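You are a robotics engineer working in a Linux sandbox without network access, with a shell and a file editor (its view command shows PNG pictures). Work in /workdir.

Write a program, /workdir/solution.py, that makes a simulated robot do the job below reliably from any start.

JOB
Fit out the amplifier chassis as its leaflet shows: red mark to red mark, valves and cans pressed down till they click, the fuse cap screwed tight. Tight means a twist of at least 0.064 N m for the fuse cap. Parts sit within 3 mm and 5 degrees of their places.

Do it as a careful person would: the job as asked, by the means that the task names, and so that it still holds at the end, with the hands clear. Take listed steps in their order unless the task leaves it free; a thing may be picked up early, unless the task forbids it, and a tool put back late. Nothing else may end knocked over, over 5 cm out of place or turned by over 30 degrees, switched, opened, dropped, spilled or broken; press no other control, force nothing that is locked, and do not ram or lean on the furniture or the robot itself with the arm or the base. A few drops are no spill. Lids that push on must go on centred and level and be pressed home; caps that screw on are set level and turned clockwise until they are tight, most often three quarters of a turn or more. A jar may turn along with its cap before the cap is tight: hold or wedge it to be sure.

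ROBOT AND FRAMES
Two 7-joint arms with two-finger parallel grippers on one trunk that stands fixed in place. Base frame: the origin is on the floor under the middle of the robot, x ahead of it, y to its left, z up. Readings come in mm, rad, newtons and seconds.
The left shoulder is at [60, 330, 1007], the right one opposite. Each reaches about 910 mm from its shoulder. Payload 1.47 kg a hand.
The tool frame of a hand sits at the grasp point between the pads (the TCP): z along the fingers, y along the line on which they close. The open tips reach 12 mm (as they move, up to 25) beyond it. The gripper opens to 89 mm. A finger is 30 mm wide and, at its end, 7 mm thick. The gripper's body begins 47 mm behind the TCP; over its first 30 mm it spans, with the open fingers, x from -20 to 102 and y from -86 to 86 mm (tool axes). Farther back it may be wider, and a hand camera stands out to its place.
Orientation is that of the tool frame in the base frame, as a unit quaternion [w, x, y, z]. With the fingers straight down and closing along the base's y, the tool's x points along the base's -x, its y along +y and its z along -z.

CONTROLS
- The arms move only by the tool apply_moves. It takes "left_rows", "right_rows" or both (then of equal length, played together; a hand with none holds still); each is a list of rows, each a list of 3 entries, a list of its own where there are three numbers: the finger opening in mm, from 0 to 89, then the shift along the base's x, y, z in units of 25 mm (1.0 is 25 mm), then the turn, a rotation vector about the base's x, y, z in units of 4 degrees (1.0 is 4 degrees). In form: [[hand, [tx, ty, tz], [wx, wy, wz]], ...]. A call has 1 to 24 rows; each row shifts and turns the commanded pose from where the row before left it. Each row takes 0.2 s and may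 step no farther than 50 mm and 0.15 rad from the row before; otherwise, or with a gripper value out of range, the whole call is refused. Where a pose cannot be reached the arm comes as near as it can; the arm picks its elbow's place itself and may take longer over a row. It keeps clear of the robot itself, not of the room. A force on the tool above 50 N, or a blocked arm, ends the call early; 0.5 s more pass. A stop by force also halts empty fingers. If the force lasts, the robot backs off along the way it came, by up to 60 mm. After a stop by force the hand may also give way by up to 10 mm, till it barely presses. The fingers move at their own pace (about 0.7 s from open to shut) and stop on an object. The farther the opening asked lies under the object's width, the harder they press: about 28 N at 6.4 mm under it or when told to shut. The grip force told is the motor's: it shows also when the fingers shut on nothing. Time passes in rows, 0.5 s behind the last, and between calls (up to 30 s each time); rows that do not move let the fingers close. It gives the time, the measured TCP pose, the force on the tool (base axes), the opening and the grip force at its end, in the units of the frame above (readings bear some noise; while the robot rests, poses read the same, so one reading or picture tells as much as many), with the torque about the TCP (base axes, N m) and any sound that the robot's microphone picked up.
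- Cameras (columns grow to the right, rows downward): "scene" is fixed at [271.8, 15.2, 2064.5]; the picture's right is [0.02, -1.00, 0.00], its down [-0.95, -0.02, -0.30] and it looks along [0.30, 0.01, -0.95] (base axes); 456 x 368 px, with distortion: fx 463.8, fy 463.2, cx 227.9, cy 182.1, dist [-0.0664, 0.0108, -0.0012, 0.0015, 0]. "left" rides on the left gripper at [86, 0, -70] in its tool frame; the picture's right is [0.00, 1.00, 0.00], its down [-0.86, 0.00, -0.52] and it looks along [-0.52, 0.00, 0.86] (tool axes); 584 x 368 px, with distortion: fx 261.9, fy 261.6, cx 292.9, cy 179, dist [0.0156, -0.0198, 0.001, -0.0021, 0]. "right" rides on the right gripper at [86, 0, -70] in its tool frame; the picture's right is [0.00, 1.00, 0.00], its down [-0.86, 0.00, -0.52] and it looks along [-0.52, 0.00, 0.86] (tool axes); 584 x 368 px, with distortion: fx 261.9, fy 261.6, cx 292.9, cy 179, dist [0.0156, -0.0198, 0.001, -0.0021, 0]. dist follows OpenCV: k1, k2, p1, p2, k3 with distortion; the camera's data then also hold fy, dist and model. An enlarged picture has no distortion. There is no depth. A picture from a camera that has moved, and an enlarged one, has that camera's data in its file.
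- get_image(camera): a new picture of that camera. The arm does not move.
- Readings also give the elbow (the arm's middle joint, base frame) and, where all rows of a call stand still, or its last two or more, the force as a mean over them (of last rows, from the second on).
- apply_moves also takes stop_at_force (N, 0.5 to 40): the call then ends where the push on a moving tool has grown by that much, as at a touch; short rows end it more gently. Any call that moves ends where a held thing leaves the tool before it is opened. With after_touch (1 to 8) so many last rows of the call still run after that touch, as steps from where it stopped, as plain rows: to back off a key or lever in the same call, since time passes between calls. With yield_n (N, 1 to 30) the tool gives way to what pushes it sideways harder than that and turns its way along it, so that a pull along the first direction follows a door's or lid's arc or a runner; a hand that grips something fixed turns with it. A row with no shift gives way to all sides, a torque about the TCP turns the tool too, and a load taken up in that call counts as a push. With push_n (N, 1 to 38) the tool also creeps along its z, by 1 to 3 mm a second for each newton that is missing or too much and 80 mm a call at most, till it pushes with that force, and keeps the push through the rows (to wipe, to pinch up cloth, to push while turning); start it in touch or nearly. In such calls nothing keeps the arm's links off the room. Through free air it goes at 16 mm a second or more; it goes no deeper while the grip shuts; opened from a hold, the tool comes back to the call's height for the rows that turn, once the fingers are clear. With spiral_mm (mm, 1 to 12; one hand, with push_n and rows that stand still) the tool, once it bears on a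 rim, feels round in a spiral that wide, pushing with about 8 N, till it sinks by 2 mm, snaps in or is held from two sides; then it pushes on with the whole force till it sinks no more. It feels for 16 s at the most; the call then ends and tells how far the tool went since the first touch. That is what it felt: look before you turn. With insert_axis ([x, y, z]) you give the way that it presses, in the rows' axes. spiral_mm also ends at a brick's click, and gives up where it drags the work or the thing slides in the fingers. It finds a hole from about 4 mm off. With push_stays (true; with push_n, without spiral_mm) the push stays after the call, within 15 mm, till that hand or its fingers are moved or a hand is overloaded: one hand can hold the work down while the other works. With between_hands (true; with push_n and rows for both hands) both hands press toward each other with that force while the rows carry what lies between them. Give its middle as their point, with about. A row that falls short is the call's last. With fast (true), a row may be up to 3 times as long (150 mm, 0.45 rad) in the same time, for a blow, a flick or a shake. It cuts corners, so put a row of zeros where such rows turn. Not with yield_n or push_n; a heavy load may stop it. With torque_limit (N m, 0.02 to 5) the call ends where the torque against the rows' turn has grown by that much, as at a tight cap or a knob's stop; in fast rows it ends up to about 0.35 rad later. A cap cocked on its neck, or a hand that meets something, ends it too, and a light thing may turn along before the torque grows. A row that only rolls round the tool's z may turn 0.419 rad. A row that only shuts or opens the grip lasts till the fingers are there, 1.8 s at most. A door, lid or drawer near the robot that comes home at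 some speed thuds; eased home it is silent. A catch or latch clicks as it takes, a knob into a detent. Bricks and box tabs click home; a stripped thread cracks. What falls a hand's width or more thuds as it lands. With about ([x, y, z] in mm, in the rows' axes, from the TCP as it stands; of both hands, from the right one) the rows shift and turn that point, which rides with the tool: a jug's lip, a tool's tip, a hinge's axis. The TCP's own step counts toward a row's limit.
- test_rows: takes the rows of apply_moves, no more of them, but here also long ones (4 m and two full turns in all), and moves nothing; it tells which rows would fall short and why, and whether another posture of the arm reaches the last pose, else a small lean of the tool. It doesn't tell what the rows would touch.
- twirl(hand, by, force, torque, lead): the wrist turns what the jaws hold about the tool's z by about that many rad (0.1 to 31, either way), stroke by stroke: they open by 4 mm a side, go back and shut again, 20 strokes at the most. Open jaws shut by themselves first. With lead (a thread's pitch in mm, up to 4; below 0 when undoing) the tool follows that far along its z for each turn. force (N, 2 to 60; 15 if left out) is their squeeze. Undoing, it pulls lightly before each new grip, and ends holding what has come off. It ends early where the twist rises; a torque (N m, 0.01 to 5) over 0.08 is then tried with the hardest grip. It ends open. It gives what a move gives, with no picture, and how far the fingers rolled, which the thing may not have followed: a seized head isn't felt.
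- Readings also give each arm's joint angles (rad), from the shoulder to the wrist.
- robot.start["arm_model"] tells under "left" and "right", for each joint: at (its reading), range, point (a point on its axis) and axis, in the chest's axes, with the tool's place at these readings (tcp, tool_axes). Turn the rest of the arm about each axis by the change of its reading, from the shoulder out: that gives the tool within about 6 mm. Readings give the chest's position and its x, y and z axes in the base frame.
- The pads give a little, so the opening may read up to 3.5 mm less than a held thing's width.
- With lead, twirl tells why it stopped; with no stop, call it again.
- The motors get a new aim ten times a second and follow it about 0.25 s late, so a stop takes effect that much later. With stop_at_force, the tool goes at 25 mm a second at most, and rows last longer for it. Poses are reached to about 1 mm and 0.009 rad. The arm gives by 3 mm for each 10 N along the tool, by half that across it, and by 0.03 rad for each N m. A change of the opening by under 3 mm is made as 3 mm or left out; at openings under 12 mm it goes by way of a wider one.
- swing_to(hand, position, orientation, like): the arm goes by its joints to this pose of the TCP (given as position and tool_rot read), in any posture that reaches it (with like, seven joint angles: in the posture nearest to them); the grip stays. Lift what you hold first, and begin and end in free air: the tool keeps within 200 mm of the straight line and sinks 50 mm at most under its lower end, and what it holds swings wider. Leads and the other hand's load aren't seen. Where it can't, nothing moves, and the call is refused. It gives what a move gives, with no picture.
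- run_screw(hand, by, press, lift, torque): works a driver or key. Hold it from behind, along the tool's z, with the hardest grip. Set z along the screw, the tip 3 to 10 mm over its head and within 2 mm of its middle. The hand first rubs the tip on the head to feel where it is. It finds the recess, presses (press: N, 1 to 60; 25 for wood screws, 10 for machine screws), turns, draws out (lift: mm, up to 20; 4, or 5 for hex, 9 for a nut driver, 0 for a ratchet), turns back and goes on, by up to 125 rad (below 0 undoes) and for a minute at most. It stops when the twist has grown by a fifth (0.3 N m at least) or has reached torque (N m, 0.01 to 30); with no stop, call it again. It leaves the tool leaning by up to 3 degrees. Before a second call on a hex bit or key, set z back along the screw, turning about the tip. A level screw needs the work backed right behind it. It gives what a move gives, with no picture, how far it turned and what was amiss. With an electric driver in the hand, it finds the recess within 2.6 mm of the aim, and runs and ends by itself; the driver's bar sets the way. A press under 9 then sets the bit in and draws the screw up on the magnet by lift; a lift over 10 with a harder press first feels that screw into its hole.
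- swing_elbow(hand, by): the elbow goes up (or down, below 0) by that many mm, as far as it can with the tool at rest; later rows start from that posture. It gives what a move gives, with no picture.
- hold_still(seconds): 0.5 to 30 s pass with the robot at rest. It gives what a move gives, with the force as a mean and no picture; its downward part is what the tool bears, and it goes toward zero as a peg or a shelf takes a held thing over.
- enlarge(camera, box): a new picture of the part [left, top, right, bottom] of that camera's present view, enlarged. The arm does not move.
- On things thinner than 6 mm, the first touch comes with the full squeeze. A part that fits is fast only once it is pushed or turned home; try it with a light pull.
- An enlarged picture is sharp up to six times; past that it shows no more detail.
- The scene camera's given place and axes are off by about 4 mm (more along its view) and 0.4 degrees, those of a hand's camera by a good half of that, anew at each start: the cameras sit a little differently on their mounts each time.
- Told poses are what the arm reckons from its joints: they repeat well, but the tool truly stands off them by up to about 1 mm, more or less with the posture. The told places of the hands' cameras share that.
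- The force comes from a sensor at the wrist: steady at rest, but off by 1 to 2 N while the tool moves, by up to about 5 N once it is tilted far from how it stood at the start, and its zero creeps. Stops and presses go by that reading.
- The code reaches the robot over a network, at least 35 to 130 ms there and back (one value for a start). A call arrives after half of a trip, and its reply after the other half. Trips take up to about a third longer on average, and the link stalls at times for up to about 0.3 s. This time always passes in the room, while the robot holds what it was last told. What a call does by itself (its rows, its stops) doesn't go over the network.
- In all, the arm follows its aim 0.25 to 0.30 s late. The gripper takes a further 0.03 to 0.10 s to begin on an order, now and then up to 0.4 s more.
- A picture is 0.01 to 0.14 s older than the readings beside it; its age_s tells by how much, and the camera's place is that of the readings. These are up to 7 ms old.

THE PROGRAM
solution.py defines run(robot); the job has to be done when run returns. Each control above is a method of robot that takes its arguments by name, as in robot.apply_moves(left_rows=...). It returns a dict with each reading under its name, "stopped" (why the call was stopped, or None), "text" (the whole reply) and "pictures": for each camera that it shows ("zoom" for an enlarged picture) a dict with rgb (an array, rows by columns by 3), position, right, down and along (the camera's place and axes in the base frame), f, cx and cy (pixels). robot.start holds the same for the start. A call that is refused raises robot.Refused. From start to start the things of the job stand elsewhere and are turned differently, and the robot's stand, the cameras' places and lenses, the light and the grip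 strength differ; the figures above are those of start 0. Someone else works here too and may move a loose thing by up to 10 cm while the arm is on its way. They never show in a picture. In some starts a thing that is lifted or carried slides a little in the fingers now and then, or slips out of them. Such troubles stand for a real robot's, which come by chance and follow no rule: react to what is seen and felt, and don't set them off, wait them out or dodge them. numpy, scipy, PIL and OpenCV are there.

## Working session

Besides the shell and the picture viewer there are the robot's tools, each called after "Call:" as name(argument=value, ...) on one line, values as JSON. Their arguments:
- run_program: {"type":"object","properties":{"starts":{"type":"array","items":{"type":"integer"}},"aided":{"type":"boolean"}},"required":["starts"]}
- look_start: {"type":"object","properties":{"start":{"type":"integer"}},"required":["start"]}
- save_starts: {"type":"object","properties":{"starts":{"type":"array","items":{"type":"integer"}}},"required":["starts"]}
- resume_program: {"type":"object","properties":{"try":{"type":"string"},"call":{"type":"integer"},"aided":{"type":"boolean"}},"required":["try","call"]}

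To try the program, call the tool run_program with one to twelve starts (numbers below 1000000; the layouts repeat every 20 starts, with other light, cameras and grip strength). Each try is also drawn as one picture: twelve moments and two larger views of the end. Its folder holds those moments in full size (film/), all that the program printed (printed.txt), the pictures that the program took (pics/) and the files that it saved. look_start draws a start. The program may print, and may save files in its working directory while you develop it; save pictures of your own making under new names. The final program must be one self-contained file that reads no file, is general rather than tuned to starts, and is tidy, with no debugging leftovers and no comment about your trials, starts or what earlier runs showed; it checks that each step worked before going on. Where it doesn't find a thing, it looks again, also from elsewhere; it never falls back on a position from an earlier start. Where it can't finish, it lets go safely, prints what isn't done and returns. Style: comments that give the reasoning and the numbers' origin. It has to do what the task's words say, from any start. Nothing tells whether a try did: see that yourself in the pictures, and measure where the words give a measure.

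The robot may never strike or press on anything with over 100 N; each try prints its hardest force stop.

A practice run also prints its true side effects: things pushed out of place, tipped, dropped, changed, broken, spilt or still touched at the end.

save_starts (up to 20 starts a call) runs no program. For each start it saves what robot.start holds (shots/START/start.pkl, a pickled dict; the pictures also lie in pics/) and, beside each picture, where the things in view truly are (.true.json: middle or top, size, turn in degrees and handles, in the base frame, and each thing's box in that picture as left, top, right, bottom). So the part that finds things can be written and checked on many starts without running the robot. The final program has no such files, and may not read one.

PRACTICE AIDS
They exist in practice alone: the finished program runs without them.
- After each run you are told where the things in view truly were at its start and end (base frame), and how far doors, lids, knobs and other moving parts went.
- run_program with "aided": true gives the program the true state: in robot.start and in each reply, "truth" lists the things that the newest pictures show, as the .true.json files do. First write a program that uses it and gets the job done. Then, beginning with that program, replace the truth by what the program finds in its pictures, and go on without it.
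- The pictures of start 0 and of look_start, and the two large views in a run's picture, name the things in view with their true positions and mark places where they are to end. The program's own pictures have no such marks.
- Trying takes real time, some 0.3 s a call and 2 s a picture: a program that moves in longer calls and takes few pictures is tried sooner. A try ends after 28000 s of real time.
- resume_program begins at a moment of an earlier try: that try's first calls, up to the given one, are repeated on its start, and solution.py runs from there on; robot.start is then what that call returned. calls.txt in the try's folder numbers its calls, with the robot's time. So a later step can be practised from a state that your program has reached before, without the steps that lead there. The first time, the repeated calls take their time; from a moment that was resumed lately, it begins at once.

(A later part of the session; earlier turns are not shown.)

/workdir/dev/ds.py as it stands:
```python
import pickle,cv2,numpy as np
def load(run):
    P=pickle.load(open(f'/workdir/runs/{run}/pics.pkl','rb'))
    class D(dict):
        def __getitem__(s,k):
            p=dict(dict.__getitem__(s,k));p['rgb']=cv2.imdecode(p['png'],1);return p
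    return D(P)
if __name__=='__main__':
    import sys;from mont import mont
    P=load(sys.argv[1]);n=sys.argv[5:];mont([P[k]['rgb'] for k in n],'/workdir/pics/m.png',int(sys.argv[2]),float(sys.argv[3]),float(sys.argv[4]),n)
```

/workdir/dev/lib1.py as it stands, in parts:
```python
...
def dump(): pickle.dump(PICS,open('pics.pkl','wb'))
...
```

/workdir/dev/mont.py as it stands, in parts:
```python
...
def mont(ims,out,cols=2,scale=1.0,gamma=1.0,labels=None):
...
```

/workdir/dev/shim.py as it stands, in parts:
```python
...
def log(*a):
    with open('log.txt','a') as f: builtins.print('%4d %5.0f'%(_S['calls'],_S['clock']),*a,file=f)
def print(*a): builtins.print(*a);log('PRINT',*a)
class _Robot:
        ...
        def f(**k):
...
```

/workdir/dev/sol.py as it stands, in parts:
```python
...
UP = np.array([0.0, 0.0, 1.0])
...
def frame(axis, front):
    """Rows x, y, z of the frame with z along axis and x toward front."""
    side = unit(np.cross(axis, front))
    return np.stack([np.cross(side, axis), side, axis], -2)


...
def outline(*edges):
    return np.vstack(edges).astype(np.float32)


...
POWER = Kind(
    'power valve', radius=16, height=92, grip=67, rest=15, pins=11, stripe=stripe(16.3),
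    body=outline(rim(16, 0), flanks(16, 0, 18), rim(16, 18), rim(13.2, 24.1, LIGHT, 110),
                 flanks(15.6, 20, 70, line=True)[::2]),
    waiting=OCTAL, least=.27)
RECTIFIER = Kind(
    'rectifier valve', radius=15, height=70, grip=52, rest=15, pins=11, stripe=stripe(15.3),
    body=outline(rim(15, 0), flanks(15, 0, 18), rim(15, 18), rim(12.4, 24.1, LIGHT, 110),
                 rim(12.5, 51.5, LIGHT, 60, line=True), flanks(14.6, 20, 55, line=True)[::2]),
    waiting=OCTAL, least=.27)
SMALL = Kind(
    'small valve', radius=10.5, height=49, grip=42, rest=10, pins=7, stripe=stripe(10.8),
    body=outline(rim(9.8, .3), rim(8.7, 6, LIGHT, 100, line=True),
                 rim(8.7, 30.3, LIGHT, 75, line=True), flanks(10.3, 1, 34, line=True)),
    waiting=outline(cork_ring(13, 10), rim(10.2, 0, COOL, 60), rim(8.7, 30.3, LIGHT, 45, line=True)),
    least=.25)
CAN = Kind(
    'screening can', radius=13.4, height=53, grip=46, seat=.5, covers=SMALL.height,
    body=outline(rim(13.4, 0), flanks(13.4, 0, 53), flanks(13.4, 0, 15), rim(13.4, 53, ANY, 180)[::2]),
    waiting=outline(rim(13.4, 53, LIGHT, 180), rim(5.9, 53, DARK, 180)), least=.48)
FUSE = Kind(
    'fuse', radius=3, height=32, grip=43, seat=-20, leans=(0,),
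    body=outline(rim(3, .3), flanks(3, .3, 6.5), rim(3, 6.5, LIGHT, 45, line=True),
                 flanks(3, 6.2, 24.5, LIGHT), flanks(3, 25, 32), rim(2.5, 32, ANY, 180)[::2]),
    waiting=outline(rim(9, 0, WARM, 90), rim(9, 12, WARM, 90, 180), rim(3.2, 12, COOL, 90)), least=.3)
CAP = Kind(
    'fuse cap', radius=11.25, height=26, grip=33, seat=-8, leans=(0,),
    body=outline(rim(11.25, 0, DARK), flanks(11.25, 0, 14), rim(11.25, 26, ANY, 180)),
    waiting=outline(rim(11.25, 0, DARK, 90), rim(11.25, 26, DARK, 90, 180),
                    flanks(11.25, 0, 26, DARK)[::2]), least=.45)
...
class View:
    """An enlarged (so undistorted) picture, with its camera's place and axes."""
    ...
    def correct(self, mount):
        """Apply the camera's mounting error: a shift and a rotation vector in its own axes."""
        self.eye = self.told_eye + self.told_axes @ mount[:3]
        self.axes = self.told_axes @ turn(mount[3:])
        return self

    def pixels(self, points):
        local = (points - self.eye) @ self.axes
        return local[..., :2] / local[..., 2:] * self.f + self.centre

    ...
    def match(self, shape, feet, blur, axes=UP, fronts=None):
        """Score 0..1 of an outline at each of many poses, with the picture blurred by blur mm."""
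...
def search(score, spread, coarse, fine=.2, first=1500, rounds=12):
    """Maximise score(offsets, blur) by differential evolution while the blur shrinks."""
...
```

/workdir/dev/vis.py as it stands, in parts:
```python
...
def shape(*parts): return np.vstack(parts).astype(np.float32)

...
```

```bash
cd /workdir/dev; cat > own.py <<'E'
# dataset of the hand's own looks at waiting parts
import re,json,glob,pickle,numpy as np,cv2
from PIL import Image
from ds import load
def zooms(run):
    d=f'/workdir/runs/{run}';calls=[int(l.split()[0]) for l in open(d+'/calls.txt') if 'enlarge' in l]
    return dict(zip(calls,sorted(glob.glob(d+'/pics/*_zoom.png'))))
def pic(f):
    p=json.load(open(f[:-3]+'json'));p['rgb']=np.array(Image.open(f).convert('RGB'));return p
num=lambda s:[float(x) for x in re.findall(r'-?\d+\.?\d*',s)]
TRUE={'fuse':[(608,-254)],'fuse cap':[(608,-324)],'screening can':[(773,-239),(773,-304),(693,-269),(693,-334)],'small valve':[(608,321),(608,261),(608,201),(678,321)],'power valve':[(783,316),(763,241)],'rectifier valve':[(683,206)]}
def from_log(run):
    Z=zooms(run);cal=[];out=[];n=9
    for l in open(f'/workdir/runs/{run}/log.txt'):
        if ' cal ' in l:cal.append(num(l.split('cal')[1]))
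        if 'TASK' in l:
            name=[k for k in sorted(TRUE,key=len)[::-1] if l.split('TASK ')[1].startswith(k+' ')][0]
            if l.split('TASK ')[1].startswith('fuse fuse'):name='fuse'
            c=cal[-2] if ' left ' in l else cal[-1];n=0;lean=num(l.split('lean')[1])[0]
        if 'PRINT' in l:n=9
        if 'locate' in l and n<2:
            g=num(l.split('locate')[1]);t=min(TRUE[name],key=lambda t:np.hypot(t[0]-g[0],t[1]-g[1]))
            off=np.array(c[6:8])-[678,-14.4]
            out.append(dict(run=run,name=name,tag=('above','grasp')[n],pic=pic(Z[int(l.split()[0])]),mount=np.r_[c[:3],np.radians(c[3:6])],foot=np.r_[t+off,g[2]],lean=lean));n+=1
    return out
if __name__=='__main__':
    D=[]
    for r in 9,16,18,2:
        seen={}
        for e in from_log(f'018_start{r}'):
            k=(e['name'],e['tag'],tuple(e['foot'].round()));seen[k]=seen.get(k,0)+1
            if seen[k]<=2:D.append(e)
    CAL=pickle.load(open('cal.pkl','rb'))
    N=dict(zip('0fu 1fu 2po 3po 4re 5sm 6sm 7sm 8sm 9sc 10sc 11sc 12sc'.split(),['fuse','fuse cap']+['power valve']*2+['rectifier valve']+['small valve']*4+['screening can']*4))
    REST={'fuse':0,'fuse cap':0,'screening can':0,'power valve':15,'rectifier valve':15,'small valve':10}
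    for run in sorted({r for r,_ in CAL}):
        P=load(run)
        for n,k in N.items():
            m,ch=CAL[run,'r' if 'valve' not in k else 'l']
            for tag in('above','grasp'):
                p=P[n+'_'+tag];t=min([t for t in p['truth'] if t['name']==k],key=lambda t:np.linalg.norm(t['centre'][:2]-p['tcp'][:2]))
                D.append(dict(run=run,name=k,tag=tag,pic={x:p[x] for x in('rgb','position','right','down','along','f','cx','cy')},mount=m,foot=np.r_[t['centre'][:2]+ch[:2]-[678,-14.4],ch[2]-50+REST[k]],lean=np.degrees(np.arccos(-p['R'][2,2]))))
    for e in D:e['pic']['rgb']=cv2.imencode('.png',e['pic']['rgb'])[1]
    pickle.dump(D,open('own.pkl','wb'));print(len(D))
E
python own.py; cat > t12.py <<'E'
from sol import *;import pickle;from mont import mont
D=pickle.load(open('own.pkl','rb'))
K={k.name:k for k in(FUSE,CAP,POWER,RECTIFIER,SMALL,CAN)}
def view(e):
    p=dict(e['pic']);p['rgb']=cv2.imdecode(p['rgb'],1);return View(p).correct(e['mount']),p['rgb']
def draw(e,shape,foot=None):
    v,im=view(e);foot=e['foot'] if foot is None else foot;im=(255*(im/255)**.6).astype('uint8')
    for q in v.pixels(foot+shape[:,:3]@frame(UP,v.eye-foot)):cv2.circle(im,tuple(np.round(q).astype(int).tolist()),2,(0,255,0),-1)
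    return im
if __name__=='__main__':
    E=[e for e in D if e['run'] in('018_start18','018_start2') and e['name'] in('rectifier valve','power valve','small valve')]
    E=[E[i] for i in(0,1,2,3,4,5)]+[e for e in E if e['name']=='small valve'][:2]
    mont([draw(e,K[e['name']].waiting) for e in E],'../pics/m.png',2,.62,1,[f"{e['name']} {e['tag']} {e['lean']}" for e in E])
E
python t12.py
```

```text
372/workdir/dev/own.py:42: RuntimeWarning: invalid value encountered in arccos
  D.append(dict(run=run,name=k,tag=tag,pic={x:p[x] for x in('rgb','position','right','down','along','f','cx','cy')},mount=m,foot=np.r_[t['centre'][:2]+ch[:2]-[678,-14.4],ch[2]-50+REST[k]],lean=np.degrees(np.arccos(-p['R'][2,2]))))
```

View /workdir/pics/m.png

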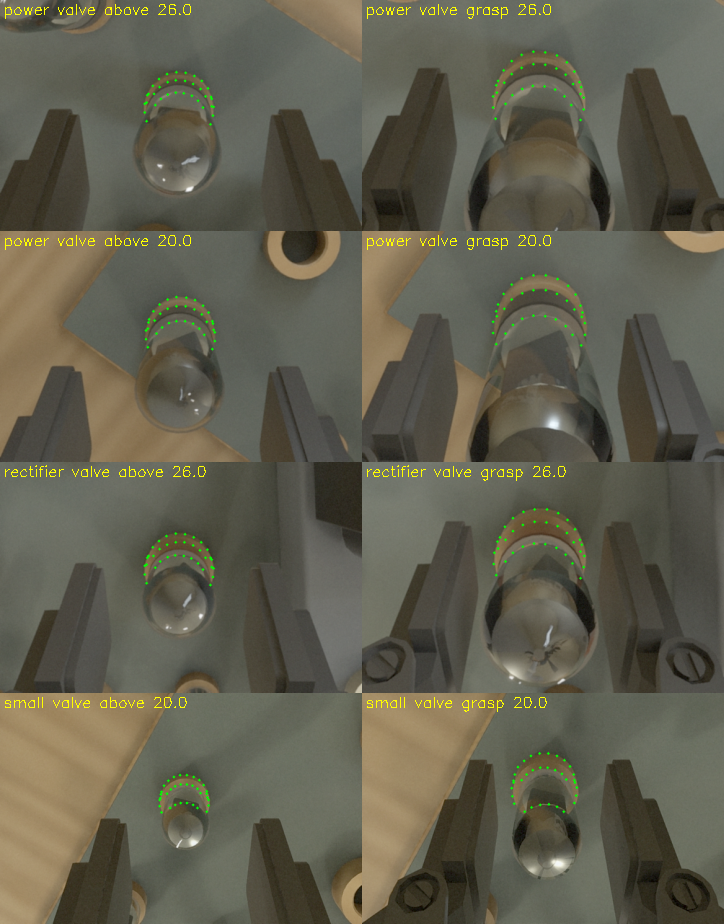

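```bash
cd /workdir/dev; cat > t13.py <<'E'
from t12 import *;from multiprocessing import Pool
np.set_printoptions(precision=2,suppress=True,linewidth=190)
def loc(view,shape,foot,reach,fine):
    plane=np.eye(3)[:2]
    o,q=search(lambda x,b:view.match(shape,foot+x@plane,b),[reach/2]*2,max(.5,reach/8),fine,first=int(np.clip(20*reach**2,100,2000)),rounds=10);return foot+o@plane,q
def job(e):
    k=K[e['name']];v,_=view(e);out=[]
    reach=7 if e['tag']=='above' else 5
    for shape in(k.waiting,outline(k.waiting,k.body),k.body):
      for fine in(.2,.4):
        g,q=loc(v,shape,e['foot']+[1.5,-1.5,0],reach,fine)
        far=max(loc(v,shape,e['foot']+d,4,fine)[1] for d in([0,14,0],[0,-14,0],[14,0,0],[-14,0,0]))
        out.append((np.linalg.norm(g-e['foot']),q,far))
    return out
if __name__=='__main__':
    cv2.setNumThreads(1);O=np.array(Pool(2).map(job,D))
    for k in K:
        for tag in('above','grasp'):
            A=O[[e['name']==k and e['tag']==tag for e in D]]
            print(k,tag,len(A))
            for i,n in enumerate(['wait.2','wait.4','both.2','both.4','body.2','body.4']):print('   ',n,'err med %.1f max %.1f  q min %.2f med %.2f  far max %.2f med %.2f'%(np.median(A[:,i,0]),A[:,i,0].max(),A[:,i,1].min(),np.median(A[:,i,1]),A[:,i,2].max(),np.median(A[:,i,2])))
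E
time python t13.py
```

```text
fuse above 16
    wait.2 err med 0.9 max 1.9  q min 0.38 med 0.41  far max 0.42 med 0.20
    wait.4 err med 0.9 max 1.9  q min 0.44 med 0.50  far max 0.52 med 0.22
    both.2 err med 1.0 max 1.8  q min 0.40 med 0.44  far max 0.46 med 0.44
    both.4 err med 0.8 max 1.6  q min 0.45 med 0.52  far max 0.55 med 0.50
    body.2 err med 1.0 max 1.8  q min 0.41 med 0.46  far max 0.49 med 0.40
    body.4 err med 0.8 max 1.6  q min 0.46 med 0.53  far max 0.57 med 0.48
fuse grasp 16
    wait.2 err med 0.9 max 1.6  q min 0.32 med 0.41  far max 0.44 med 0.41
    wait.4 err med 0.9 max 1.6  q min 0.42 med 0.50  far max 0.51 med 0.43
    both.2 err med 0.9 max 1.7  q min 0.35 med 0.40  far max 0.42 med 0.33
    both.4 err med 0.9 max 1.8  q min 0.42 med 0.44  far max 0.46 med 0.32
    body.2 err med 1.0 max 1.8  q min 0.37 med 0.40  far max 0.42 med 0.38
    body.4 err med 1.0 max 12.4  q min 0.38 med 0.41  far max 0.44 med 0.42
fuse cap above 18
    wait.2 err med 1.0 max 1.7  q min 0.56 med 0.64  far max 0.68 med 0.64
    wait.4 err med 1.0 max 1.6  q min 0.64 med 0.67  far max 0.72 med 0.67
    both.2 err med 1.0 max 1.6  q min 0.57 med 0.64  far max 0.68 med 0.64
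    both.4 err med 1.0 max 1.6  q min 0.64 med 0.67  far max 0.71 med 0.67
    body.2 err med 1.0 max 1.6  q min 0.57 med 0.64  far max 0.67 med 0.64
    body.4 err med 1.0 max 1.6  q min 0.64 med 0.67  far max 0.71 med 0.67
fuse cap grasp 18
    wait.2 err med 1.0 max 1.9  q min 0.40 med 0.63  far max 0.70 med 0.63
    wait.4 err med 1.0 max 1.9  q min 0.46 med 0.69  far max 0.74 med 0.69
    both.2 err med 1.0 max 1.8  q min 0.49 med 0.64  far max 0.69 med 0.64
    both.4 err med 1.0 max 1.8  q min 0.55 med 0.70  far max 0.73 med 0.70
    body.2 err med 1.0 max 2.0  q min 0.56 med 0.65  far max 0.69 med 0.65
    body.4 err med 1.0 max 1.8  q min 0.61 med 0.71  far max 0.73 med 0.71
power valve above 30
    wait.2 err med 0.7 max 1.8  q min 0.36 med 0.41  far max 0.46 med 0.40
    wait.4 err med 0.8 max 2.0  q min 0.41 med 0.46  far max 0.52 med 0.45
    both.2 err med 0.6 max 3.7  q min 0.37 med 0.46  far max 0.49 med 0.45
    both.4 err med 0.7 max 3.6  q min 0.44 med 0.48  far max 0.53 med 0.48
    body.2 err med 2.9 max 3.7  q min 0.41 med 0.48  far max 0.58 med 0.53
    body.4 err med 3.4 max 3.7  q min 0.50 med 0.55  far max 0.57 med 0.55
power valve grasp 30
    wait.2 err med 0.8 max 1.7  q min 0.36 med 0.41  far max 0.47 med 0.41
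    wait.4 err med 0.9 max 1.8  q min 0.41 med 0.44  far max 0.53 med 0.44
    both.2 err med 0.7 max 1.5  q min 0.38 med 0.47  far max 0.50 med 0.47
    both.4 err med 0.7 max 1.6  q min 0.46 med 0.50  far max 0.54 med 0.50
    body.2 err med 0.7 max 3.3  q min 0.42 med 0.54  far max 0.58 med 0.54
    body.4 err med 1.1 max 4.4  q min 0.51 med 0.55  far max 0.58 med 0.55
rectifier valve above 16
    wait.2 err med 1.1 max 2.4  q min 0.31 med 0.36  far max 0.42 med 0.34
    wait.4 err med 1.2 max 1.4  q min 0.38 med 0.43  far max 0.50 med 0.41
    both.2 err med 1.0 max 1.2  q min 0.36 med 0.40  far max 0.42 med 0.40
    both.4 err med 1.1 max 2.6  q min 0.43 med 0.44  far max 0.49 med 0.44
    body.2 err med 2.6 max 5.6  q min 0.35 med 0.40  far max 0.48 med 0.42
    body.4 err med 3.0 max 10.7  q min 0.43 med 0.47  far max 0.50 med 0.47
rectifier valve grasp 16
    wait.2 err med 1.0 max 3.1  q min 0.25 med 0.32  far max 0.36 med 0.30
    wait.4 err med 1.1 max 1.9  q min 0.32 med 0.37  far max 0.42 med 0.36
    both.2 err med 0.9 max 1.5  q min 0.32 med 0.40  far max 0.45 med 0.40
    both.4 err med 1.4 max 3.3  q min 0.40 med 0.43  far max 0.46 med 0.43
    body.2 err med 0.8 max 5.1  q min 0.39 med 0.48  far max 0.54 med 0.47
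    body.4 err med 3.1 max 4.8  q min 0.45 med 0.47  far max 0.48 med 0.47
small valve above 56
    wait.2 err med 0.9 max 1.9  q min 0.34 med 0.39  far max 0.43 med 0.39
    wait.4 err med 0.8 max 1.5  q min 0.44 med 0.47  far max 0.52 med 0.47
    both.2 err med 0.9 max 2.0  q min 0.29 med 0.36  far max 0.40 med 0.36
    both.4 err med 1.3 max 2.2  q min 0.36 med 0.41  far max 0.46 med 0.40
    body.2 err med 5.3 max 5.9  q min 0.31 med 0.36  far max 0.42 med 0.36
    body.4 err med 5.2 max 5.7  q min 0.44 med 0.47  far max 0.51 med 0.46
small valve grasp 56
    wait.2 err med 0.8 max 1.7  q min 0.43 med 0.49  far max 0.53 med 0.49
    wait.4 err med 0.8 max 1.7  q min 0.53 med 0.55  far max 0.59 med 0.55
    both.2 err med 0.8 max 1.7  q min 0.36 med 0.40  far max 0.44 med 0.40
    both.4 err med 1.0 max 2.3  q min 0.43 med 0.46  far max 0.52 med 0.46
    body.2 err med 0.8 max 9.1  q min 0.29 med 0.37  far max 0.40 med 0.34
    body.4 err med 1.4 max 2.7  q min 0.39 med 0.45  far max 0.49 med 0.43
screening can above 50
    wait.2 err med 0.8 max 1.4  q min 0.79 med 0.84  far max 0.87 med 0.18
    wait.4 err med 0.8 max 1.4  q min 0.82 med 0.85  far max 0.87 med 0.22
    both.2 err med 0.8 max 1.4  q min 0.60 med 0.67  far max 0.74 med 0.67
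    both.4 err med 0.9 max 1.4  q min 0.64 med 0.70  far max 0.79 med 0.70
    body.2 err med 0.8 max 1.4  q min 0.44 med 0.52  far max 0.64 med 0.52
    body.4 err med 0.9 max 1.6  q min 0.47 med 0.57  far max 0.73 med 0.57
screening can grasp 50
    wait.2 err med 0.7 max 1.3  q min 0.61 med 0.74  far max 0.81 med 0.58
    wait.4 err med 0.7 max 1.3  q min 0.61 med 0.76  far max 0.82 med 0.66
    both.2 err med 0.7 max 1.4  q min 0.46 med 0.56  far max 0.70 med 0.55
    both.4 err med 0.8 max 1.3  q min 0.51 med 0.59  far max 0.75 med 0.58
    body.2 err med 0.8 max 2.5  q min 0.34 med 0.41  far max 0.60 med 0.40
    body.4 err med 0.7 max 2.3  q min 0.37 med 0.46  far max 0.68 med 0.46
real	1m26.817s
user	2m49.068s
sys	0m2.042s
```

```bash
cd /workdir; grep -E "PR |RESULT|lower|snap" runs/020_start2/log.txt | cut -c1-130 | grep -B6 "True$" | head -60; grep -hE "TASK|press|lower|ev " runs/018_start16/log.txt | cut -c1-150 | head -90
```

```text
  74   627       PR [627.5 -44.8 863.5] [ 0.61 -0.11 -0.44] 26.4 None
  81   636   lower False [628.8 119.6 907.7] short -0.4 [ 0.6 -0.3 -0.1]
  94   650   lower True [625.  120.8 853.3] short 2.9 [ 0.9 -0.7  0.5]
  95   652       PR [625.3 120.6 852.5] [-0.22 -1.66 10.19] 26.4 None
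  96   654    ev apply_moves snap None 
  96   654       PR [625.6 120.5 851.8] [ 0.33 -1.97 17.38] 26.4 snap
  97   655 RESULT can 0 socket 0 True
--
 184   784       PR [633.1 -45.3 862.1] [ 0.06 -0.03 -0.12] 26.4 None
 191   793   lower False [634.6  65.2 904.5] short -0.7 [ 0.3 -0.1  0. ]
 204   808   lower True [632.5  65.3 851.1] short 3.1 [ 0.3 -0.2  0.8]
 205   810       PR [632.7  65.2 850.8] [-0.69 -0.97 10.78] 26.4 None
 206   812    ev apply_moves snap None 
 206   812       PR [632.1  65.4 849.8] [-1.85 -1.46 18.21] 26.4 snap
 207   813 RESULT can 1 socket 1 True
--
 294   943       PR [629.6 -44.8 863.2] [-0.42  0.48 -0.4 ] 26.4 None
 301   951   lower False [629.9  10.6 906.6] short -0.5 [0.8 0.6 0.1]
 308   960   lower True [629.1   9.5 852.7] short 3.7 [-0.2  2.   0.4]
 309   962       PR [629.1   9.7 852.4] [-2.22  1.43 11.58] 26.4 None
 310   963    ev apply_moves snap None 
 310   963       PR [628.4  10.3 851.3] [-4.76  0.31 18.32] 26.4 snap
 311   965 RESULT can 2 socket 2 True
--
 401  1092       PR [628.7   9.4 863.9] [ 0.73  0.39 -0.26] 26.4 None
 408  1099   lower False [628.1 -45.2 907.4] short 0.2 [0.7 0.5 0.2]
 414  1108   lower True [628.3 -45.  853.3] short 3.2 [0.3 0.3 0.4]
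 415  1109       PR [628.5 -44.8 853. ] [-2.35 -0.86 11.86] 26.4 None
 416  1111    ev apply_moves snap None 
 416  1111       PR [628.2 -44.9 852. ] [-5.15 -1.57 19.45] 26.4 snap
 417  1112 RESULT can 3 socket 3 True
  51    76 TASK fuse fuse holder right [ 608.68 -254.25  746.8 ] side -28 spin 2 lean 0 grip 43 open 22
  57    88   lower False [ 607.  -252.2  788.4] short -0.8 [0.  0.  0.4]
  66    97   lower False [622.3 -93.9 869.3] short -0.8 [ 0.4 -0.1  0.5]
  72   104   lower False [622.1 -95.8 847.1] short -0.1 [0.1 0.2 0.4]
  75   106 TASK fuse cap fuse holder right [ 608.09 -324.42  746.8 ] side -23 spin -3 lean 0 grip 33 open 38
  80   115   lower False [ 608.2 -322.4  778.5] short -0.7 [ 0.1 -0.4  0.7]
  89   125   lower False [623.5 -94.7 860.2] short 0.3 [ 0.  -0.2  0.4]
  95   130    ev apply_moves None stopped in row 7 (right hand): the force on the tool changed by as muc 
  95   130   lower True [621.8 -95.4 850.9] short 4.5 [0.1 0.  0.8]
  96   187    ev twirl None the twist at the wrist rose to the torque asked for 12.287
  99   189 TASK power valve black socket 2 left [762.72 239.15 762.42] side 32 spin -24 lean 26 grip 67 open 48
 107   210   lower False [762.3 238.2 829.1] short -0.3 [-0.5 -0.5  0.1]
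 115   222   lower False [717.2 -49.4 897.4] short 0.5 [-0.3 -0.1 -0.9]
 122   229    ev apply_moves None stopped in row 5 (left hand): the force on the tool changed by as much 
 122   229   lower True [717.4 -48.1 887.8] short 11.1 [-0.3 -0.2  0.4]
 125   234    ev apply_moves snap None 
 126   237   press True [717.  -48.3 878.5] over -0.2 [ 2.59 -1.79  0.29]
 129   239 TASK power valve black socket 1 left [782.42 314.28 762.42] side -53 spin 30 lean 20 grip 67 open 48
 135   250   lower False [782.  314.  828.6] short -0.8 [-0.6 -0.3 -0.2]
 143   261   lower False [717.3  17.  896.2] short -0.5 [-0.3 -0.2 -0.5]
 149   266    ev apply_moves None stopped in row 4 (left hand): the force on the tool changed by as much 
 149   266   lower True [716.8  18.4 888.1] short 11.4 [ 0.2 -0.2 -0.3]
 152   272    ev apply_moves snap None 
 153   274   press True [717.8  18.9 878.3] over -0.4 [ 2.1  -1.47 -1.01]
 156   277 TASK rectifier valve brown socket left [683.38 204.3  762.42] side -4 spin -41 lean 26 grip 52 open 40
 162   287   lower False [684.7 204.2 814.8] short 0.4 [-0.7  0.1 -0.1]
 170   297   lower False [ 636.8 -151.5  880.3] short -1.2 [-0.8  0.  -0.7]
 181   308    ev apply_moves None stopped in row 4 (left hand): the force on the tool changed by as much 
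 181   308   lower True [ 636.1 -150.   873.5] short 12.1 [-0.8  0.  -0.2]
 184   313    ev apply_moves snap None 
 185   315   press True [ 636.4 -150.1  863.4] over 0.0 [ 1.12 -1.95 -0.15]
 188   318 TASK small valve cream socket 4 left [608.16 319.63 757.42] side 14 spin 2 lean 20 grip 42 open 37
 194   331   lower False [607.1 319.1 799.2] short -0.2 [-0.5 -0.4 -0.1]
 201   340   lower False [627.  -45.7 862.3] short 0.0 [-0.5 -0.1 -0.4]
 208   346    ev apply_moves None stopped in row 3 (left hand): the force on the tool changed by as much 
 208   346   lower True [627.3 -44.9 855.9] short 10.4 [-0.6  0.1  0.3]
 210   350    ev apply_moves snap None 
 211   352   press True [627.4 -44.9 848.1] over 0.6 [-0.49 -0.29  0.46]
 214   355 TASK small valve cream socket 3 left [678.24 319.53 757.42] side 21 spin -13 lean 20 grip 42 open 37
 220   367   lower False [677.2 319.  799.7] short 0.3 [-0.6  0.   0.1]
 227   375   lower False [626.4   8.8 861.9] short -0.8 [-0.5 -0.2 -0.2]
 232   380    ev apply_moves None stopped in row 4 (left hand): the force on the tool changed by as much 
 232   380   lower True [627.4  10.  855.2] short 9.4 [-0.4  0.1  1.2]
 234   384    ev apply_moves snap None 
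 235   386   press True [627.    9.9 848.2] over 0.4 [-0.75  0.54  2.36]
 238   388 TASK small valve cream socket 2 left [607.79 199.77 757.42] side 5 spin 35 lean 20 grip 42 open 37
 244   399   lower False [607.3 199.5 799. ] short -0.4 [-0.7 -0.4 -0.1]
 252   407   lower False [626.8  63.8 863.8] short 0.2 [-0.5 -0.1 -0.3]
 259   414    ev apply_moves None stopped in row 5 (left hand): the force on the tool changed by as much 
 259   414   lower True [627.1  65.4 855.8] short 8.8 [-0.7 -0.5  0.9]
 261   418    ev apply_moves snap None 
 262   420   press True [627.1  65.1 849.3] over 0.3 [-0.84 -0.09  2.4 ]
 265   422 TASK small valve cream socket 1 left [608.44 259.26 757.42] side 77 spin -37 lean 20 grip 42 open 37
 271   431   lower False [607.8 259.3 799.5] short 0.1 [-0.8 -0.1 -0.3]
 278   440   lower False [627.9 119.  861.9] short -0.6 [-0.7  0.2 -0.4]
 289   450    ev apply_moves None stopped in row 3 (left hand): the force on the tool changed by as much 
 289   450   lower True [627.9 119.9 856.2] short 10.5 [-0.8  0.  -0.2]
 291   454    ev apply_moves snap None 
 292   456   press True [628.1 119.7 848.8] over 1.1 [-0.93  0.    0.36]
 295   458 TASK screening can cream socket 1 right [ 773.99 -304.53  746.8 ] side -10 spin 1 lean 20 grip 46 open 43
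 303   479   lower False [ 773.5 -302.2  792.5] short 0.3 [ 1.3 -0.4  0.7]
 310   488   lower False [628.6 121.7 907. ] short -0.7 [ 1.1 -0.2  0.3]
 317   498   lower False [628.1 121.5 851.8] short 1.6 [ 0.5 -1.2  3.1]
 321   504    ev apply_moves None stopped in row 3 (right hand): the force on the tool passed its limit  
 323   508   press False [630.7 123.4 869.1] over 16.9 [-2.85 -3.59 -1.57]
 338   523    ev apply_moves None stopped in row 6 (right hand): the force on the tool changed by as muc 
 338   523   lower True [626.7 121.1 894.8] short 46.3 [1.5 0.  0.9]
 344   537   press False [626.6 120.3 841. ] over -9.5 [ 0.47 -0.92  3.31]
 350   548   lower False [627.3 121.7 841.2] short 1.7 [ 0.9 -0.9  2.1]
 356   558   press False [627.6 121.5 833.8] over -7.7 [ 1.14 -0.73  2.92]
 362   571   lower False [ 773.2 -305.1  796.7] short -0.3 [ 1.3 -0.4  0.2]
 363   572   lower False [ 773.2 -305.1  789.8] short 0.6 [ 1.  -0.7  0.2]
```

```bash
cd /workdir; ls runs/017_start10; sed -n 1,60p runs/017_start10/printed.txt | cut -c1-170; cat dev/sum8.py | head -30
```

```text
calls.txt
film
film.png
log.txt
pics
pics.pkl
printed.txt
solution.py
import re,sys,numpy as np
for d in sys.argv[1:]:
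    print('==',d);prev={}
    for l in open(d+'/log.txt').read().split('\n'):
        if l.startswith(('MOVED','DROP','REFUSED')) or 'none' in l or 'left the tool' in l or 'reach' in l or ("'heard'" in l and 'snap' not in l): print(l[:60],l[-140:])
        m=re.match(r'TR (\w+)_(\w+) \[(.*?)\] rel \[(.*?)\] yaw (\S+) relyaw (\S+) tilt (\S+) gap (\S+) t (\S+)',l)
        if m:
            v=prev.setdefault(m[1],{});v[m[2]]=(np.array(m[4].split(),float),float(m[6]),int(m[7]),m[8])
            if m[2]=='done':
                u=[v[k] for k in('grasp','lift','hover') if k in v]
                if np.ptp([x[0] for x in u],axis=0).max()>2.4 or np.ptp([x[1] for x in u])>2 or int(m[7])>1: print(m[1],[(x[0].round(1).tolist(),*x[1:]) for x in u],'DONE',m[3],m[5],m[7])
```

```bash
cd /workdir; sed -n 30,75p runs/017_start10/log.txt | cut -c1-200; for r in runs/017_start*; do echo $r $(grep -c snap $r/log.txt) ; done; grep -n "def press" -A28 runs/017_start10/solution.py | cut -c1-220
```

```text
TR 0fu_hover [621.0, -95.0, 842.0] rel [-0.73  0.19 31.8 ] yaw -95.0 relyaw -90.4 tilt 1 gap 6.5 t 62.9
right move [623.  -96.5 875.9] err [-0.19 -0.41  0.4 ] [-0.23 -0.34 -0.34] w [102.67 -22.55] q [ 0.33  0.55  0.08  1.55 -0.06  1.04  0.43] f [ 0.4  0.4 -0.2] g 6.5  {'clock': 67.0}
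right move [623.6 -95.2 874.8] err [ 0.41  0.89 -0.7 ] [-0.11  0.46  0.23] w [102.67 -22.55] q [ 0.33  0.56  0.09  1.53 -0.05  1.06  0.42] f [ 0.6  0.2 -0.5] g 6.5  {'clock': 67.8}
right move [622.6 -96.4 875.6] err [-0.59 -0.31  0.1 ] [0.23 0.   0.11] w [102.67 -22.55] q [ 0.33  0.56  0.09  1.55 -0.05  1.04  0.42] f [ 0.3  0.1 -0.4] g 6.1  {'clock': 68.8}
right move [623.7 -96.1 875.3] err [ 0.51 -0.01 -0.2 ] [-0.23 -0.34 -0.46] w [102.67 -22.55] q [ 0.33  0.56  0.08  1.55 -0.06  1.04  0.43] f [ 0.4  0.2 -0.4] g 6.1  {'clock': 69.7}
right shift [623.3 -96.2 855. ]  f [ 0.4 -0.1 -0.3] g 6.1  {'clock': 72.3}
FUSE -14.0
right grip 20 F 0.0 [623.3 -96.1 855. ]  f [ 0.39 -0.03 -0.23] g 20.2  {'clock': 73.3}
right shift [623.1 -96.3 959.6]  f [ 0.6  0.1 -0.9] g 20.2  {'clock': 74.5}
TR 0fu_done [623.0, -96.0, 818.0] rel [ -0.67  -0.86 141.6 ] yaw -92.0 relyaw -91.5 tilt 0 gap 20.2 t 74.5
left swing [435.3   6.8 919.2] err [ 0.48  0.19 -0.23] [0.03 0.18 0.06] w [ 270.37 -103.39] q [ 0.7  -0.02  0.06  2.29 -0.28  0.61 -1.6 ] f [-0.8  0.2  1. ] g 88.9  {'clock': 77.5}
left swing [435.2   6.7 919.1] err [ 0.38  0.09 -0.33] [0.12 0.22 0.19] w [ 270.37 -103.39] q [ 0.7  -0.02  0.06  2.29 -0.28  0.61 -1.6 ] f [-0.9  0.2  1.1] g 88.9  {'clock': 78.5}
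right swing [ 608.5 -323.1  959.6] err [ 0.5  0.9 -0.4] [-0.11  0.    0.11] w [136.19  -0.62] q [ 0.03  0.27 -0.02  1.72  0.    1.15  0.01] f [ 0.6  0.2 -0.2] g 20.2  {'clock': 80.6}
right move [ 607.8 -324.5  852.4] err [-0.2 -0.5  0.4] [-0.11  0.    0.11] w [167.91  -0.62] q [ 0.03  0.39 -0.02  1.88  0.01  0.88  0.01] f [ 0.5  0.1 -0.4] g 38.9  {'clock': 82.6}
TR 1fu_above [608.0, -324.0, 761.0] rel [ 0.2  -0.68 91.4 ] yaw -90.0 relyaw -90.1 tilt 0 gap 38.9 t 82.6
right move [ 608.  -324.8  782.6] err [ 0.  -0.8  0.6] [ 0.23 -0.34 -0.34] w [176.26  -0.62] q [ 0.02  0.51 -0.02  1.92  0.02  0.71  0.  ] f [ 0.8  0.  -0.4] g 38.9  {'clock': 86.1}
TR 1fu_grasp [608.0, -324.0, 761.0] rel [-0.13 -0.71 21.6 ] yaw -90.0 relyaw -89.7 tilt 0 gap 38.9 t 86.1
right grip 0 F 27.6 [ 607.8 -324.8  782.4]  f [ 0.64  0.18 -0.09] g 22.7  {'clock': 87.5}
right shift [ 607.7 -324.5  802.7]  f [ 0.1  0.4 -0.5] g 22.7  {'clock': 88.7}
right move [ 607.9 -324.1  919.3] err [-0.1 -0.1  0.3] [0.34 0.46 0.11] w [150.74  -0.62] q [ 0.02  0.3  -0.02  1.79  0.01  1.05  0.  ] f [ 0.2  0.3 -0.8] g 22.7  {'clock': 90.0}
TR 1fu_lift [608.0, -323.0, 898.0] rel [ 0.27 -0.97 21.3 ] yaw -90.0 relyaw -90.1 tilt 1 gap 22.7 t 90.0
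right move [623.  -96.8 918.6] err [ 0.  -0.8 -0.4] [-0.23 -0.11  0.  ] w [ 91.99 -22.56] q [ 0.32  0.51  0.09  1.49 -0.05  1.15  0.43] f [ 0.1  0.2 -0.6] g 22.7  {'clock': 92.8}
right move [625.1 -96.  862.1] err [ 0.21  1.09 -0.34] [-0.11 -0.09  0.09] w [ 92.81 -17.34] q [ 0.3   0.61  0.11  1.49 -0.05  1.09  0.34] f [ 0.2  0.  -0.5] g 22.7  {'clock': 94.9}
left swing [505.3  83.3 919.6] err [0.29 0.35 0.17] [0.07 0.06 0.23] w [ 266.12 -147.31] q [ 0.56  0.01 -0.07  2.29  0.12  0.55 -2.66] f [-0.9 -0.1  0.6] g 88.9  {'clock': 97.0}
TR 1fu_hover [624.0, -95.0, 841.0] rel [-0.04 -1.05 21.13] yaw -85.0 relyaw -89.9 tilt 3 gap 22.7 t 94.9
right move [622.7 -96.8 862.9] err [-0.24 -0.14  0.5 ] [0.11 0.11 0.11] w [105.73 -22.51] q [ 0.32  0.57  0.09  1.56 -0.05  1.01  0.42] f [ 0.2  0.4 -0.5] g 22.7  {'clock': 98.1}
right move [622.9 -96.9 863. ] err [-0.04 -0.24  0.6 ] [-0.34 -0.23 -0.46] w [105.73 -22.51] q [ 0.33  0.57  0.09  1.56 -0.06  1.01  0.44] f [ 0.2  0.4 -0.2] g 22.7  {'clock': 98.9}
right move [622.8 -96.8 862. ] err [-0.14 -0.14 -0.4 ] [0.11 0.11 0.11] w [105.73 -22.51] q [ 0.32  0.57  0.09  1.56 -0.05  1.01  0.42] f [ 0.3  0.2 -0.2] g 22.7  {'clock': 99.8}
right shift [623.3 -97.  852.5]  f [0.7 0.  0. ] g 22.7 stopped in row 6 (right hand): the force on the tool changed {'clock': 101.7, 'stopped in row 6 (right hand)': "the force on the tool changed by
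CAP 852.5
right twirl [623.2 -97.  849.8]  f [ 0.35  0.36 -0.54] g 34.9 the twist at the wrist rose to the torque asked for {'clock': 156.7, 'fingers rolled': 12.27, 'strokes': 7}
TW [623.2 -97.  849.8] 12.27 the twist at the wrist rose to the torque asked for None
right shift [623.3 -96.8 960.3]  f [ 0.4  0.5 -0.4] g 34.9  {'clock': 158.1}
TR 1fu_done [623.0, -96.0, 827.0] rel [  1.03   1.08 133.29] yaw -82.0 relyaw -84.3 tilt 0 gap 34.9 t 158.1
left swing [434.6   7.3 919.5] err [-0.22  0.69  0.07] [-0.07 -0.22 -0.05] w [ 270.37 -103.39] q [ 0.68 -0.02  0.07  2.3  -0.29  0.61 -1.6 ] f [-1.   0.2  0.6] g 88.9  {'clock': 160.2}
right swing [ 479.9 -399.9 1000.2] err [-0.1  0.1  0.2] [-0.11  0.02 -0.01] w [267.9    9.65] q [-0.18 -0.29  0.    2.29  0.03  0.97 -0.19] f [ 0.2  0.4 -0.2] g 34.9  {'clock': 162.4}
left swing [ 480.2  401.  1000.1] err [0.2 1.  0.1] [-0.35  0.13  0.08] w [267.93  -9.62] q [-0.18 -0.29 -0.    2.29  0.04  0.97 -0.2 ] f [-0.6  0.1  0.8] g 88.9  {'clock': 164.9}
right grip 89 F 0.0 [ 480.1 -399.8 1000.3]  f [ 0.34  0.63 -0.11] g 88.9  {'clock': 166.2}
right swing [ 510.7 -101.7  909.3] err [ 0.05  0.59 -0.13] [-0.13  0.12 -0.11] w [264.42 103.3 ] q [ 0.37  0.03  0.14  2.27 -0.3   0.59 -1.58] f [ 0.4  1.  -0.3] g 88.9  {'clock': 168.8}
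left swing [762.5 242.1 959.9] err [-0.5  1.1 -0.1] [ 0.15 -0.04  0.01] w [81.93  2.46] q [ 0.13  0.56  0.    1.42 -0.03  0.78  0.06] f [-0.8 -0.1  0.9] g 88.9  {'clock': 171.4}
left move [763.7 240.  900.2] err [ 0.7 -1.   0.2] [ 0.13 -0.04  0.12] w [95.15  2.55] q [ 0.13  0.62  0.    1.5  -0.03  0.64  0.07] f [-0.8 -0.2  1.1] g 47.9  {'clock': 173.2}
TR 2po_above [763.0, 241.0, 803.0] rel [-37.18  -0.71  89.81] yaw -65.0 relyaw -60.1 tilt 0 gap 47.9 t 173.2
left move [762.5 241.2 829.8] err [-0.5  0.2 -0.2] [ 0.13 -0.04  0.12] w [102.6    2.67] q [ 0.13  0.72 -0.    1.55 -0.03  0.49  0.07] f [-0.6  0.1  1.4] g 47.9  {'clock': 176.8}
TR 2po_grasp [763.0, 241.0, 803.0] rel [-9.57  0.22 25.04] yaw -65.0 relyaw -60.1 tilt 0 gap 47.9 t 176.8
left grip 0 F 27.8 [762.6 240.8 830.5]  f [-1.29 -0.04  1.62] g 31.0  {'clock': 178.1}
left shift [762.5 240.9 850. ]  f [-0.5 -0.3 -0.4] g 31.0  {'clock': 179.4}
runs/017_start10 22
runs/017_start11 22
runs/017_start12 22
runs/017_start13 22
runs/017_start14 22
runs/017_start15 22
runs/017_start16 22
runs/017_start17 22
runs/017_start18 22
runs/017_start19 22
runs/017_start6 22
runs/017_start9 22
94:def press(a,z1):
95-    p0,R0=a.p.copy(),a.R.copy();lead=np.zeros(6);z=p0[2]
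96-    for F in (8,15,21,26,30):
97-        d,w=a.give([0,0,F]);new=np.r_[UP*(max(a.p[2]-3,z1-1)-z)-d,-w];r=a.shift((new-lead)[:3],(new-lead)[3:],step=3,rest=2);lead=new
98-        log('PR',F,'dz %.1f'%(a.p[2]-z1),'f',a.f,'dev',(a.p-p0)[:2],r.get('heard'))
99-        if r.get('heard'):break
100-    new=np.r_[UP*(a.p[2]-z),0,0,0];a.shift((new-lead)[:3],(new-lead)[3:],step=8)
101-def run(robot):
102-    try: work(robot)
103-    finally: dump()
104-def work(robot):
105-    rng=np.random.default_rng(int(robot.start['pictures']['scene']['rgb'].sum()))
106-    L=Hand(robot,'left');Rt=Hand(robot,'right');sc=robot.start['pictures']['scene']
107-    for n,P,mm in [('Sfull',(698,-14,760),4000),('S3',(698,-14,760),400),('Sl',(698,260,780),300),('Sr',(698,-280,770),300),('Sl6',(640,260,770),180)]: zoom_at(robot,'scene',sc,P,mm,n)
108-    home=lambda a:a.swing([480,a.sign*400,1000],posture(0,10))
109-    C=CH+[-20,0,810]
110-    def backs(a,S): return azimuth(a.shoulder-S)+a.sign*np.array([25,-3])
111-    V=np.array([680,270,770.])
112-    home(L)
113-    for b in(160,188): L.watch(V,b,220,42);L.zoom(V,250,'val%d'%b)
114-    home(Rt)
115-    for a in(L,Rt):
116-        for k,b in enumerate(backs(a,C)): a.watch(C,b);a.zoom(C,260,'cal%s%d'%(a.name[0],k))
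117-        for k,(psi,th) in enumerate(((-85*a.sign,5),(-25*a.sign,20),(45*a.sign,5))):
118-            R=posture(psi,th);a.swing(C+[-35,0,130],R);a.zoom(C,400,'cal%s%d'%(a.name[0],k+2))
119-        home(a)
120-    jobs=[(Rt,'fuse',(608,-254),795,748,'h',6,0,0,0),(Rt,'fuse cap',(608,-324),782,748,'h',23,0,0,0),
121-      (L,'power valve',(763,241),830,752,'p1',32,-5,None,22),(L,'power valve',(783,316),830,752,'p0',32,-30,None,22),(L,'rectifier valve',(683,206),815,752,'r',30,5,None,22),
122-      (L,'small valve',(608,201),800,751,'s3',21,-30,None,20),(L,'small valve',(608,261),800,751,'s2',21,45,None,20),(L,'small valve',(608,321),800,751,'s1',21,5,None,20),(L,'small valve',(678,321),800,751,'s0',21,25
```

```bash
cd /workdir; for r in runs/017_start*; do echo $r $(grep -o "grip 0 F [0-9.]*" $r/log.txt | awk '{s+=$4;n++}END{printf "%.1f",s/n}') ": " $(grep "^PR.*snap" $r/log.txt | sed -E 's/PR ([0-9]+) dz (\S+) f \[ *\S+ +\S+ +([0-9.-]+) *\].*/\1(\3)/' | tr '\n' ' '); done; grep "^PR" runs/017_start10/log.txt | cut -c1-100
```

```text
runs/017_start10 27.7 :  21(19.25) 21(19.45) 21(20.41) 15(12.02) 15(12.7) 15(11.57) 15(13.55) 15(15.63) 15(15.01) 15(16.26) 15(16.41)
runs/017_start11 27.9 :  21(19.12) 21(17.69) 21(18.04) 15(11.14) 15(11.82) 15(11.01) 15(10.9) 15(17.13) 15(16.5) 15(16.62) 21(20.28)
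runs/017_start12 27.9 :  21(18.17) 21(19.13) 21(18.92) 15(12.17) 15(12.95) 15(14.66) 15(11.5) 15(17.21) 21(21.21) 15(17.95) 15(15.81)
runs/017_start13 27.8 :  21(18.31) 21(17.34) 21(18.66) 15(11.56) 15(14.41) 15(13.13) 15(13.24) 15(17.13) 15(16.38) 15(15.92) 15(15.85)
runs/017_start14 27.9 :  21(16.5) 21(17.48) 21(19.04) 15(12.28) 15(13.56) 15(11.26) 15(10.69) 21(18.79) 15(16.03) 15(16.48) 15(17.19)
runs/017_start15 27.8 :  21(18.39) 21(18.47) 21(17.13) 15(11.71) 15(12.03) 15(13.2) 15(10.88) 15(16.05) 15(16.8) 15(18.32) 15(15.73)
runs/017_start16 27.9 :  21(17.99) 21(17.87) 21(19.72) 15(10.39) 15(13.55) 15(12.02) 15(11.41) 15(16.25) 15(16.25) 15(16.58) 15(16.34)
runs/017_start17 27.9 :  21(17.6) 21(17.97) 21(17.78) 15(10.52) 15(13.96) 15(9.96) 15(10.63) 15(16.08) 21(20.01) 15(15.86) 15(16.75)
runs/017_start18 27.9 :  21(19.08) 21(18.01) 21(18.99) 15(12.78) 15(12.95) 15(12.27) 15(13.8) 15(15.34) 15(16.02) 15(17.46) 15(16.81)
runs/017_start19 28.0 :  21(17.15) 21(17.86) 21(18.06) 15(11.13) 15(11.64) 15(10.75) 15(11.73) 15(16.64) 15(17.17) 15(14.77) 21(19.33)
runs/017_start6 27.9 :  21(18.09) 21(17.94) 21(18.04) 15(11.68) 15(11.81) 15(10.78) 15(11.83) 15(16.82) 15(17.61) 15(17.87) 15(16.36)
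runs/017_start9 27.9 :  21(16.25) 21(16.98) 21(16.8) 15(9.7) 15(10.53) 15(11.09) 15(11.71) 15(16.41) 15(16.24) 15(16.) 15(16.8)
PR 8 dz 6.1 f [0.22 0.11 8.45] dev [-0.2 -0.2] None
PR 15 dz 4.7 f [-1.23  1.19 16.51] dev [0. 0.] None
PR 21 dz -0.1 f [-1.53  0.78 19.25] dev [0.1 0. ] snap
PR 8 dz 7.7 f [-1.83  0.99  8.22] dev [0.5 0.1] None
PR 15 dz 5.0 f [-3.88  1.69 15.17] dev [0.9 0.2] None
PR 21 dz 0.6 f [-2.93  1.5  19.45] dev [0.6 0. ] snap
PR 8 dz 6.2 f [ 0.12 -0.76  8.35] dev [-0.3 -0.2] None
PR 15 dz 4.6 f [-2.69  1.89 17.91] dev [ 0.  -0.3] None
PR 21 dz 0.5 f [-2.51  1.27 20.41] dev [ 0.1 -0.4] snap
PR 8 dz 4.1 f [-2.44  0.56  8.91] dev [-0.3 -0.2] None
PR 15 dz -1.2 f [-1.29  0.11 12.02] dev [ 0.1 -0.1] snap
PR 8 dz 4.6 f [-3.12  0.2   9.34] dev [0.3 0.2] None
PR 15 dz -0.7 f [-1.88  0.53 12.7 ] dev [0.2 0.2] snap
PR 8 dz 5.4 f [-2.11 -0.42  9.19] dev [0.3 0.1] None
PR 15 dz 0.1 f [-0.41 -0.94 11.57] dev [0.4 0.1] snap
PR 8 dz 4.0 f [-0.99  0.78  9.75] dev [-0.4  0.1] None
PR 15 dz -0.3 f [ 0.    0.52 13.55] dev [-0.2  0.2] snap
PR 8 dz -0.1 f [-0.55 -1.13  9.26] dev [0.  0.1] None
PR 15 dz -1.2 f [-2.49 -2.73 15.63] dev [-0.1 -0.1] snap
PR 8 dz 0.6 f [ 0.61 -2.66  9.32] dev [0. 0.] None
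PR 15 dz -0.4 f [-0.64 -4.49 15.01] dev [ 0.4 -0.6] snap
PR 8 dz 1.4 f [-0.98 -0.41  9.95] dev [0.4 0.2] None
PR 15 dz 0.4 f [-2.49 -1.45 16.26] dev [0. 0.] snap
PR 8 dz 1.6 f [-0.98 -0.84 10.56] dev [-0.1  0.1] None
PR 15 dz 0.5 f [-0.46 -1.95 16.41] dev [ 0.2 -0.2] snap
```

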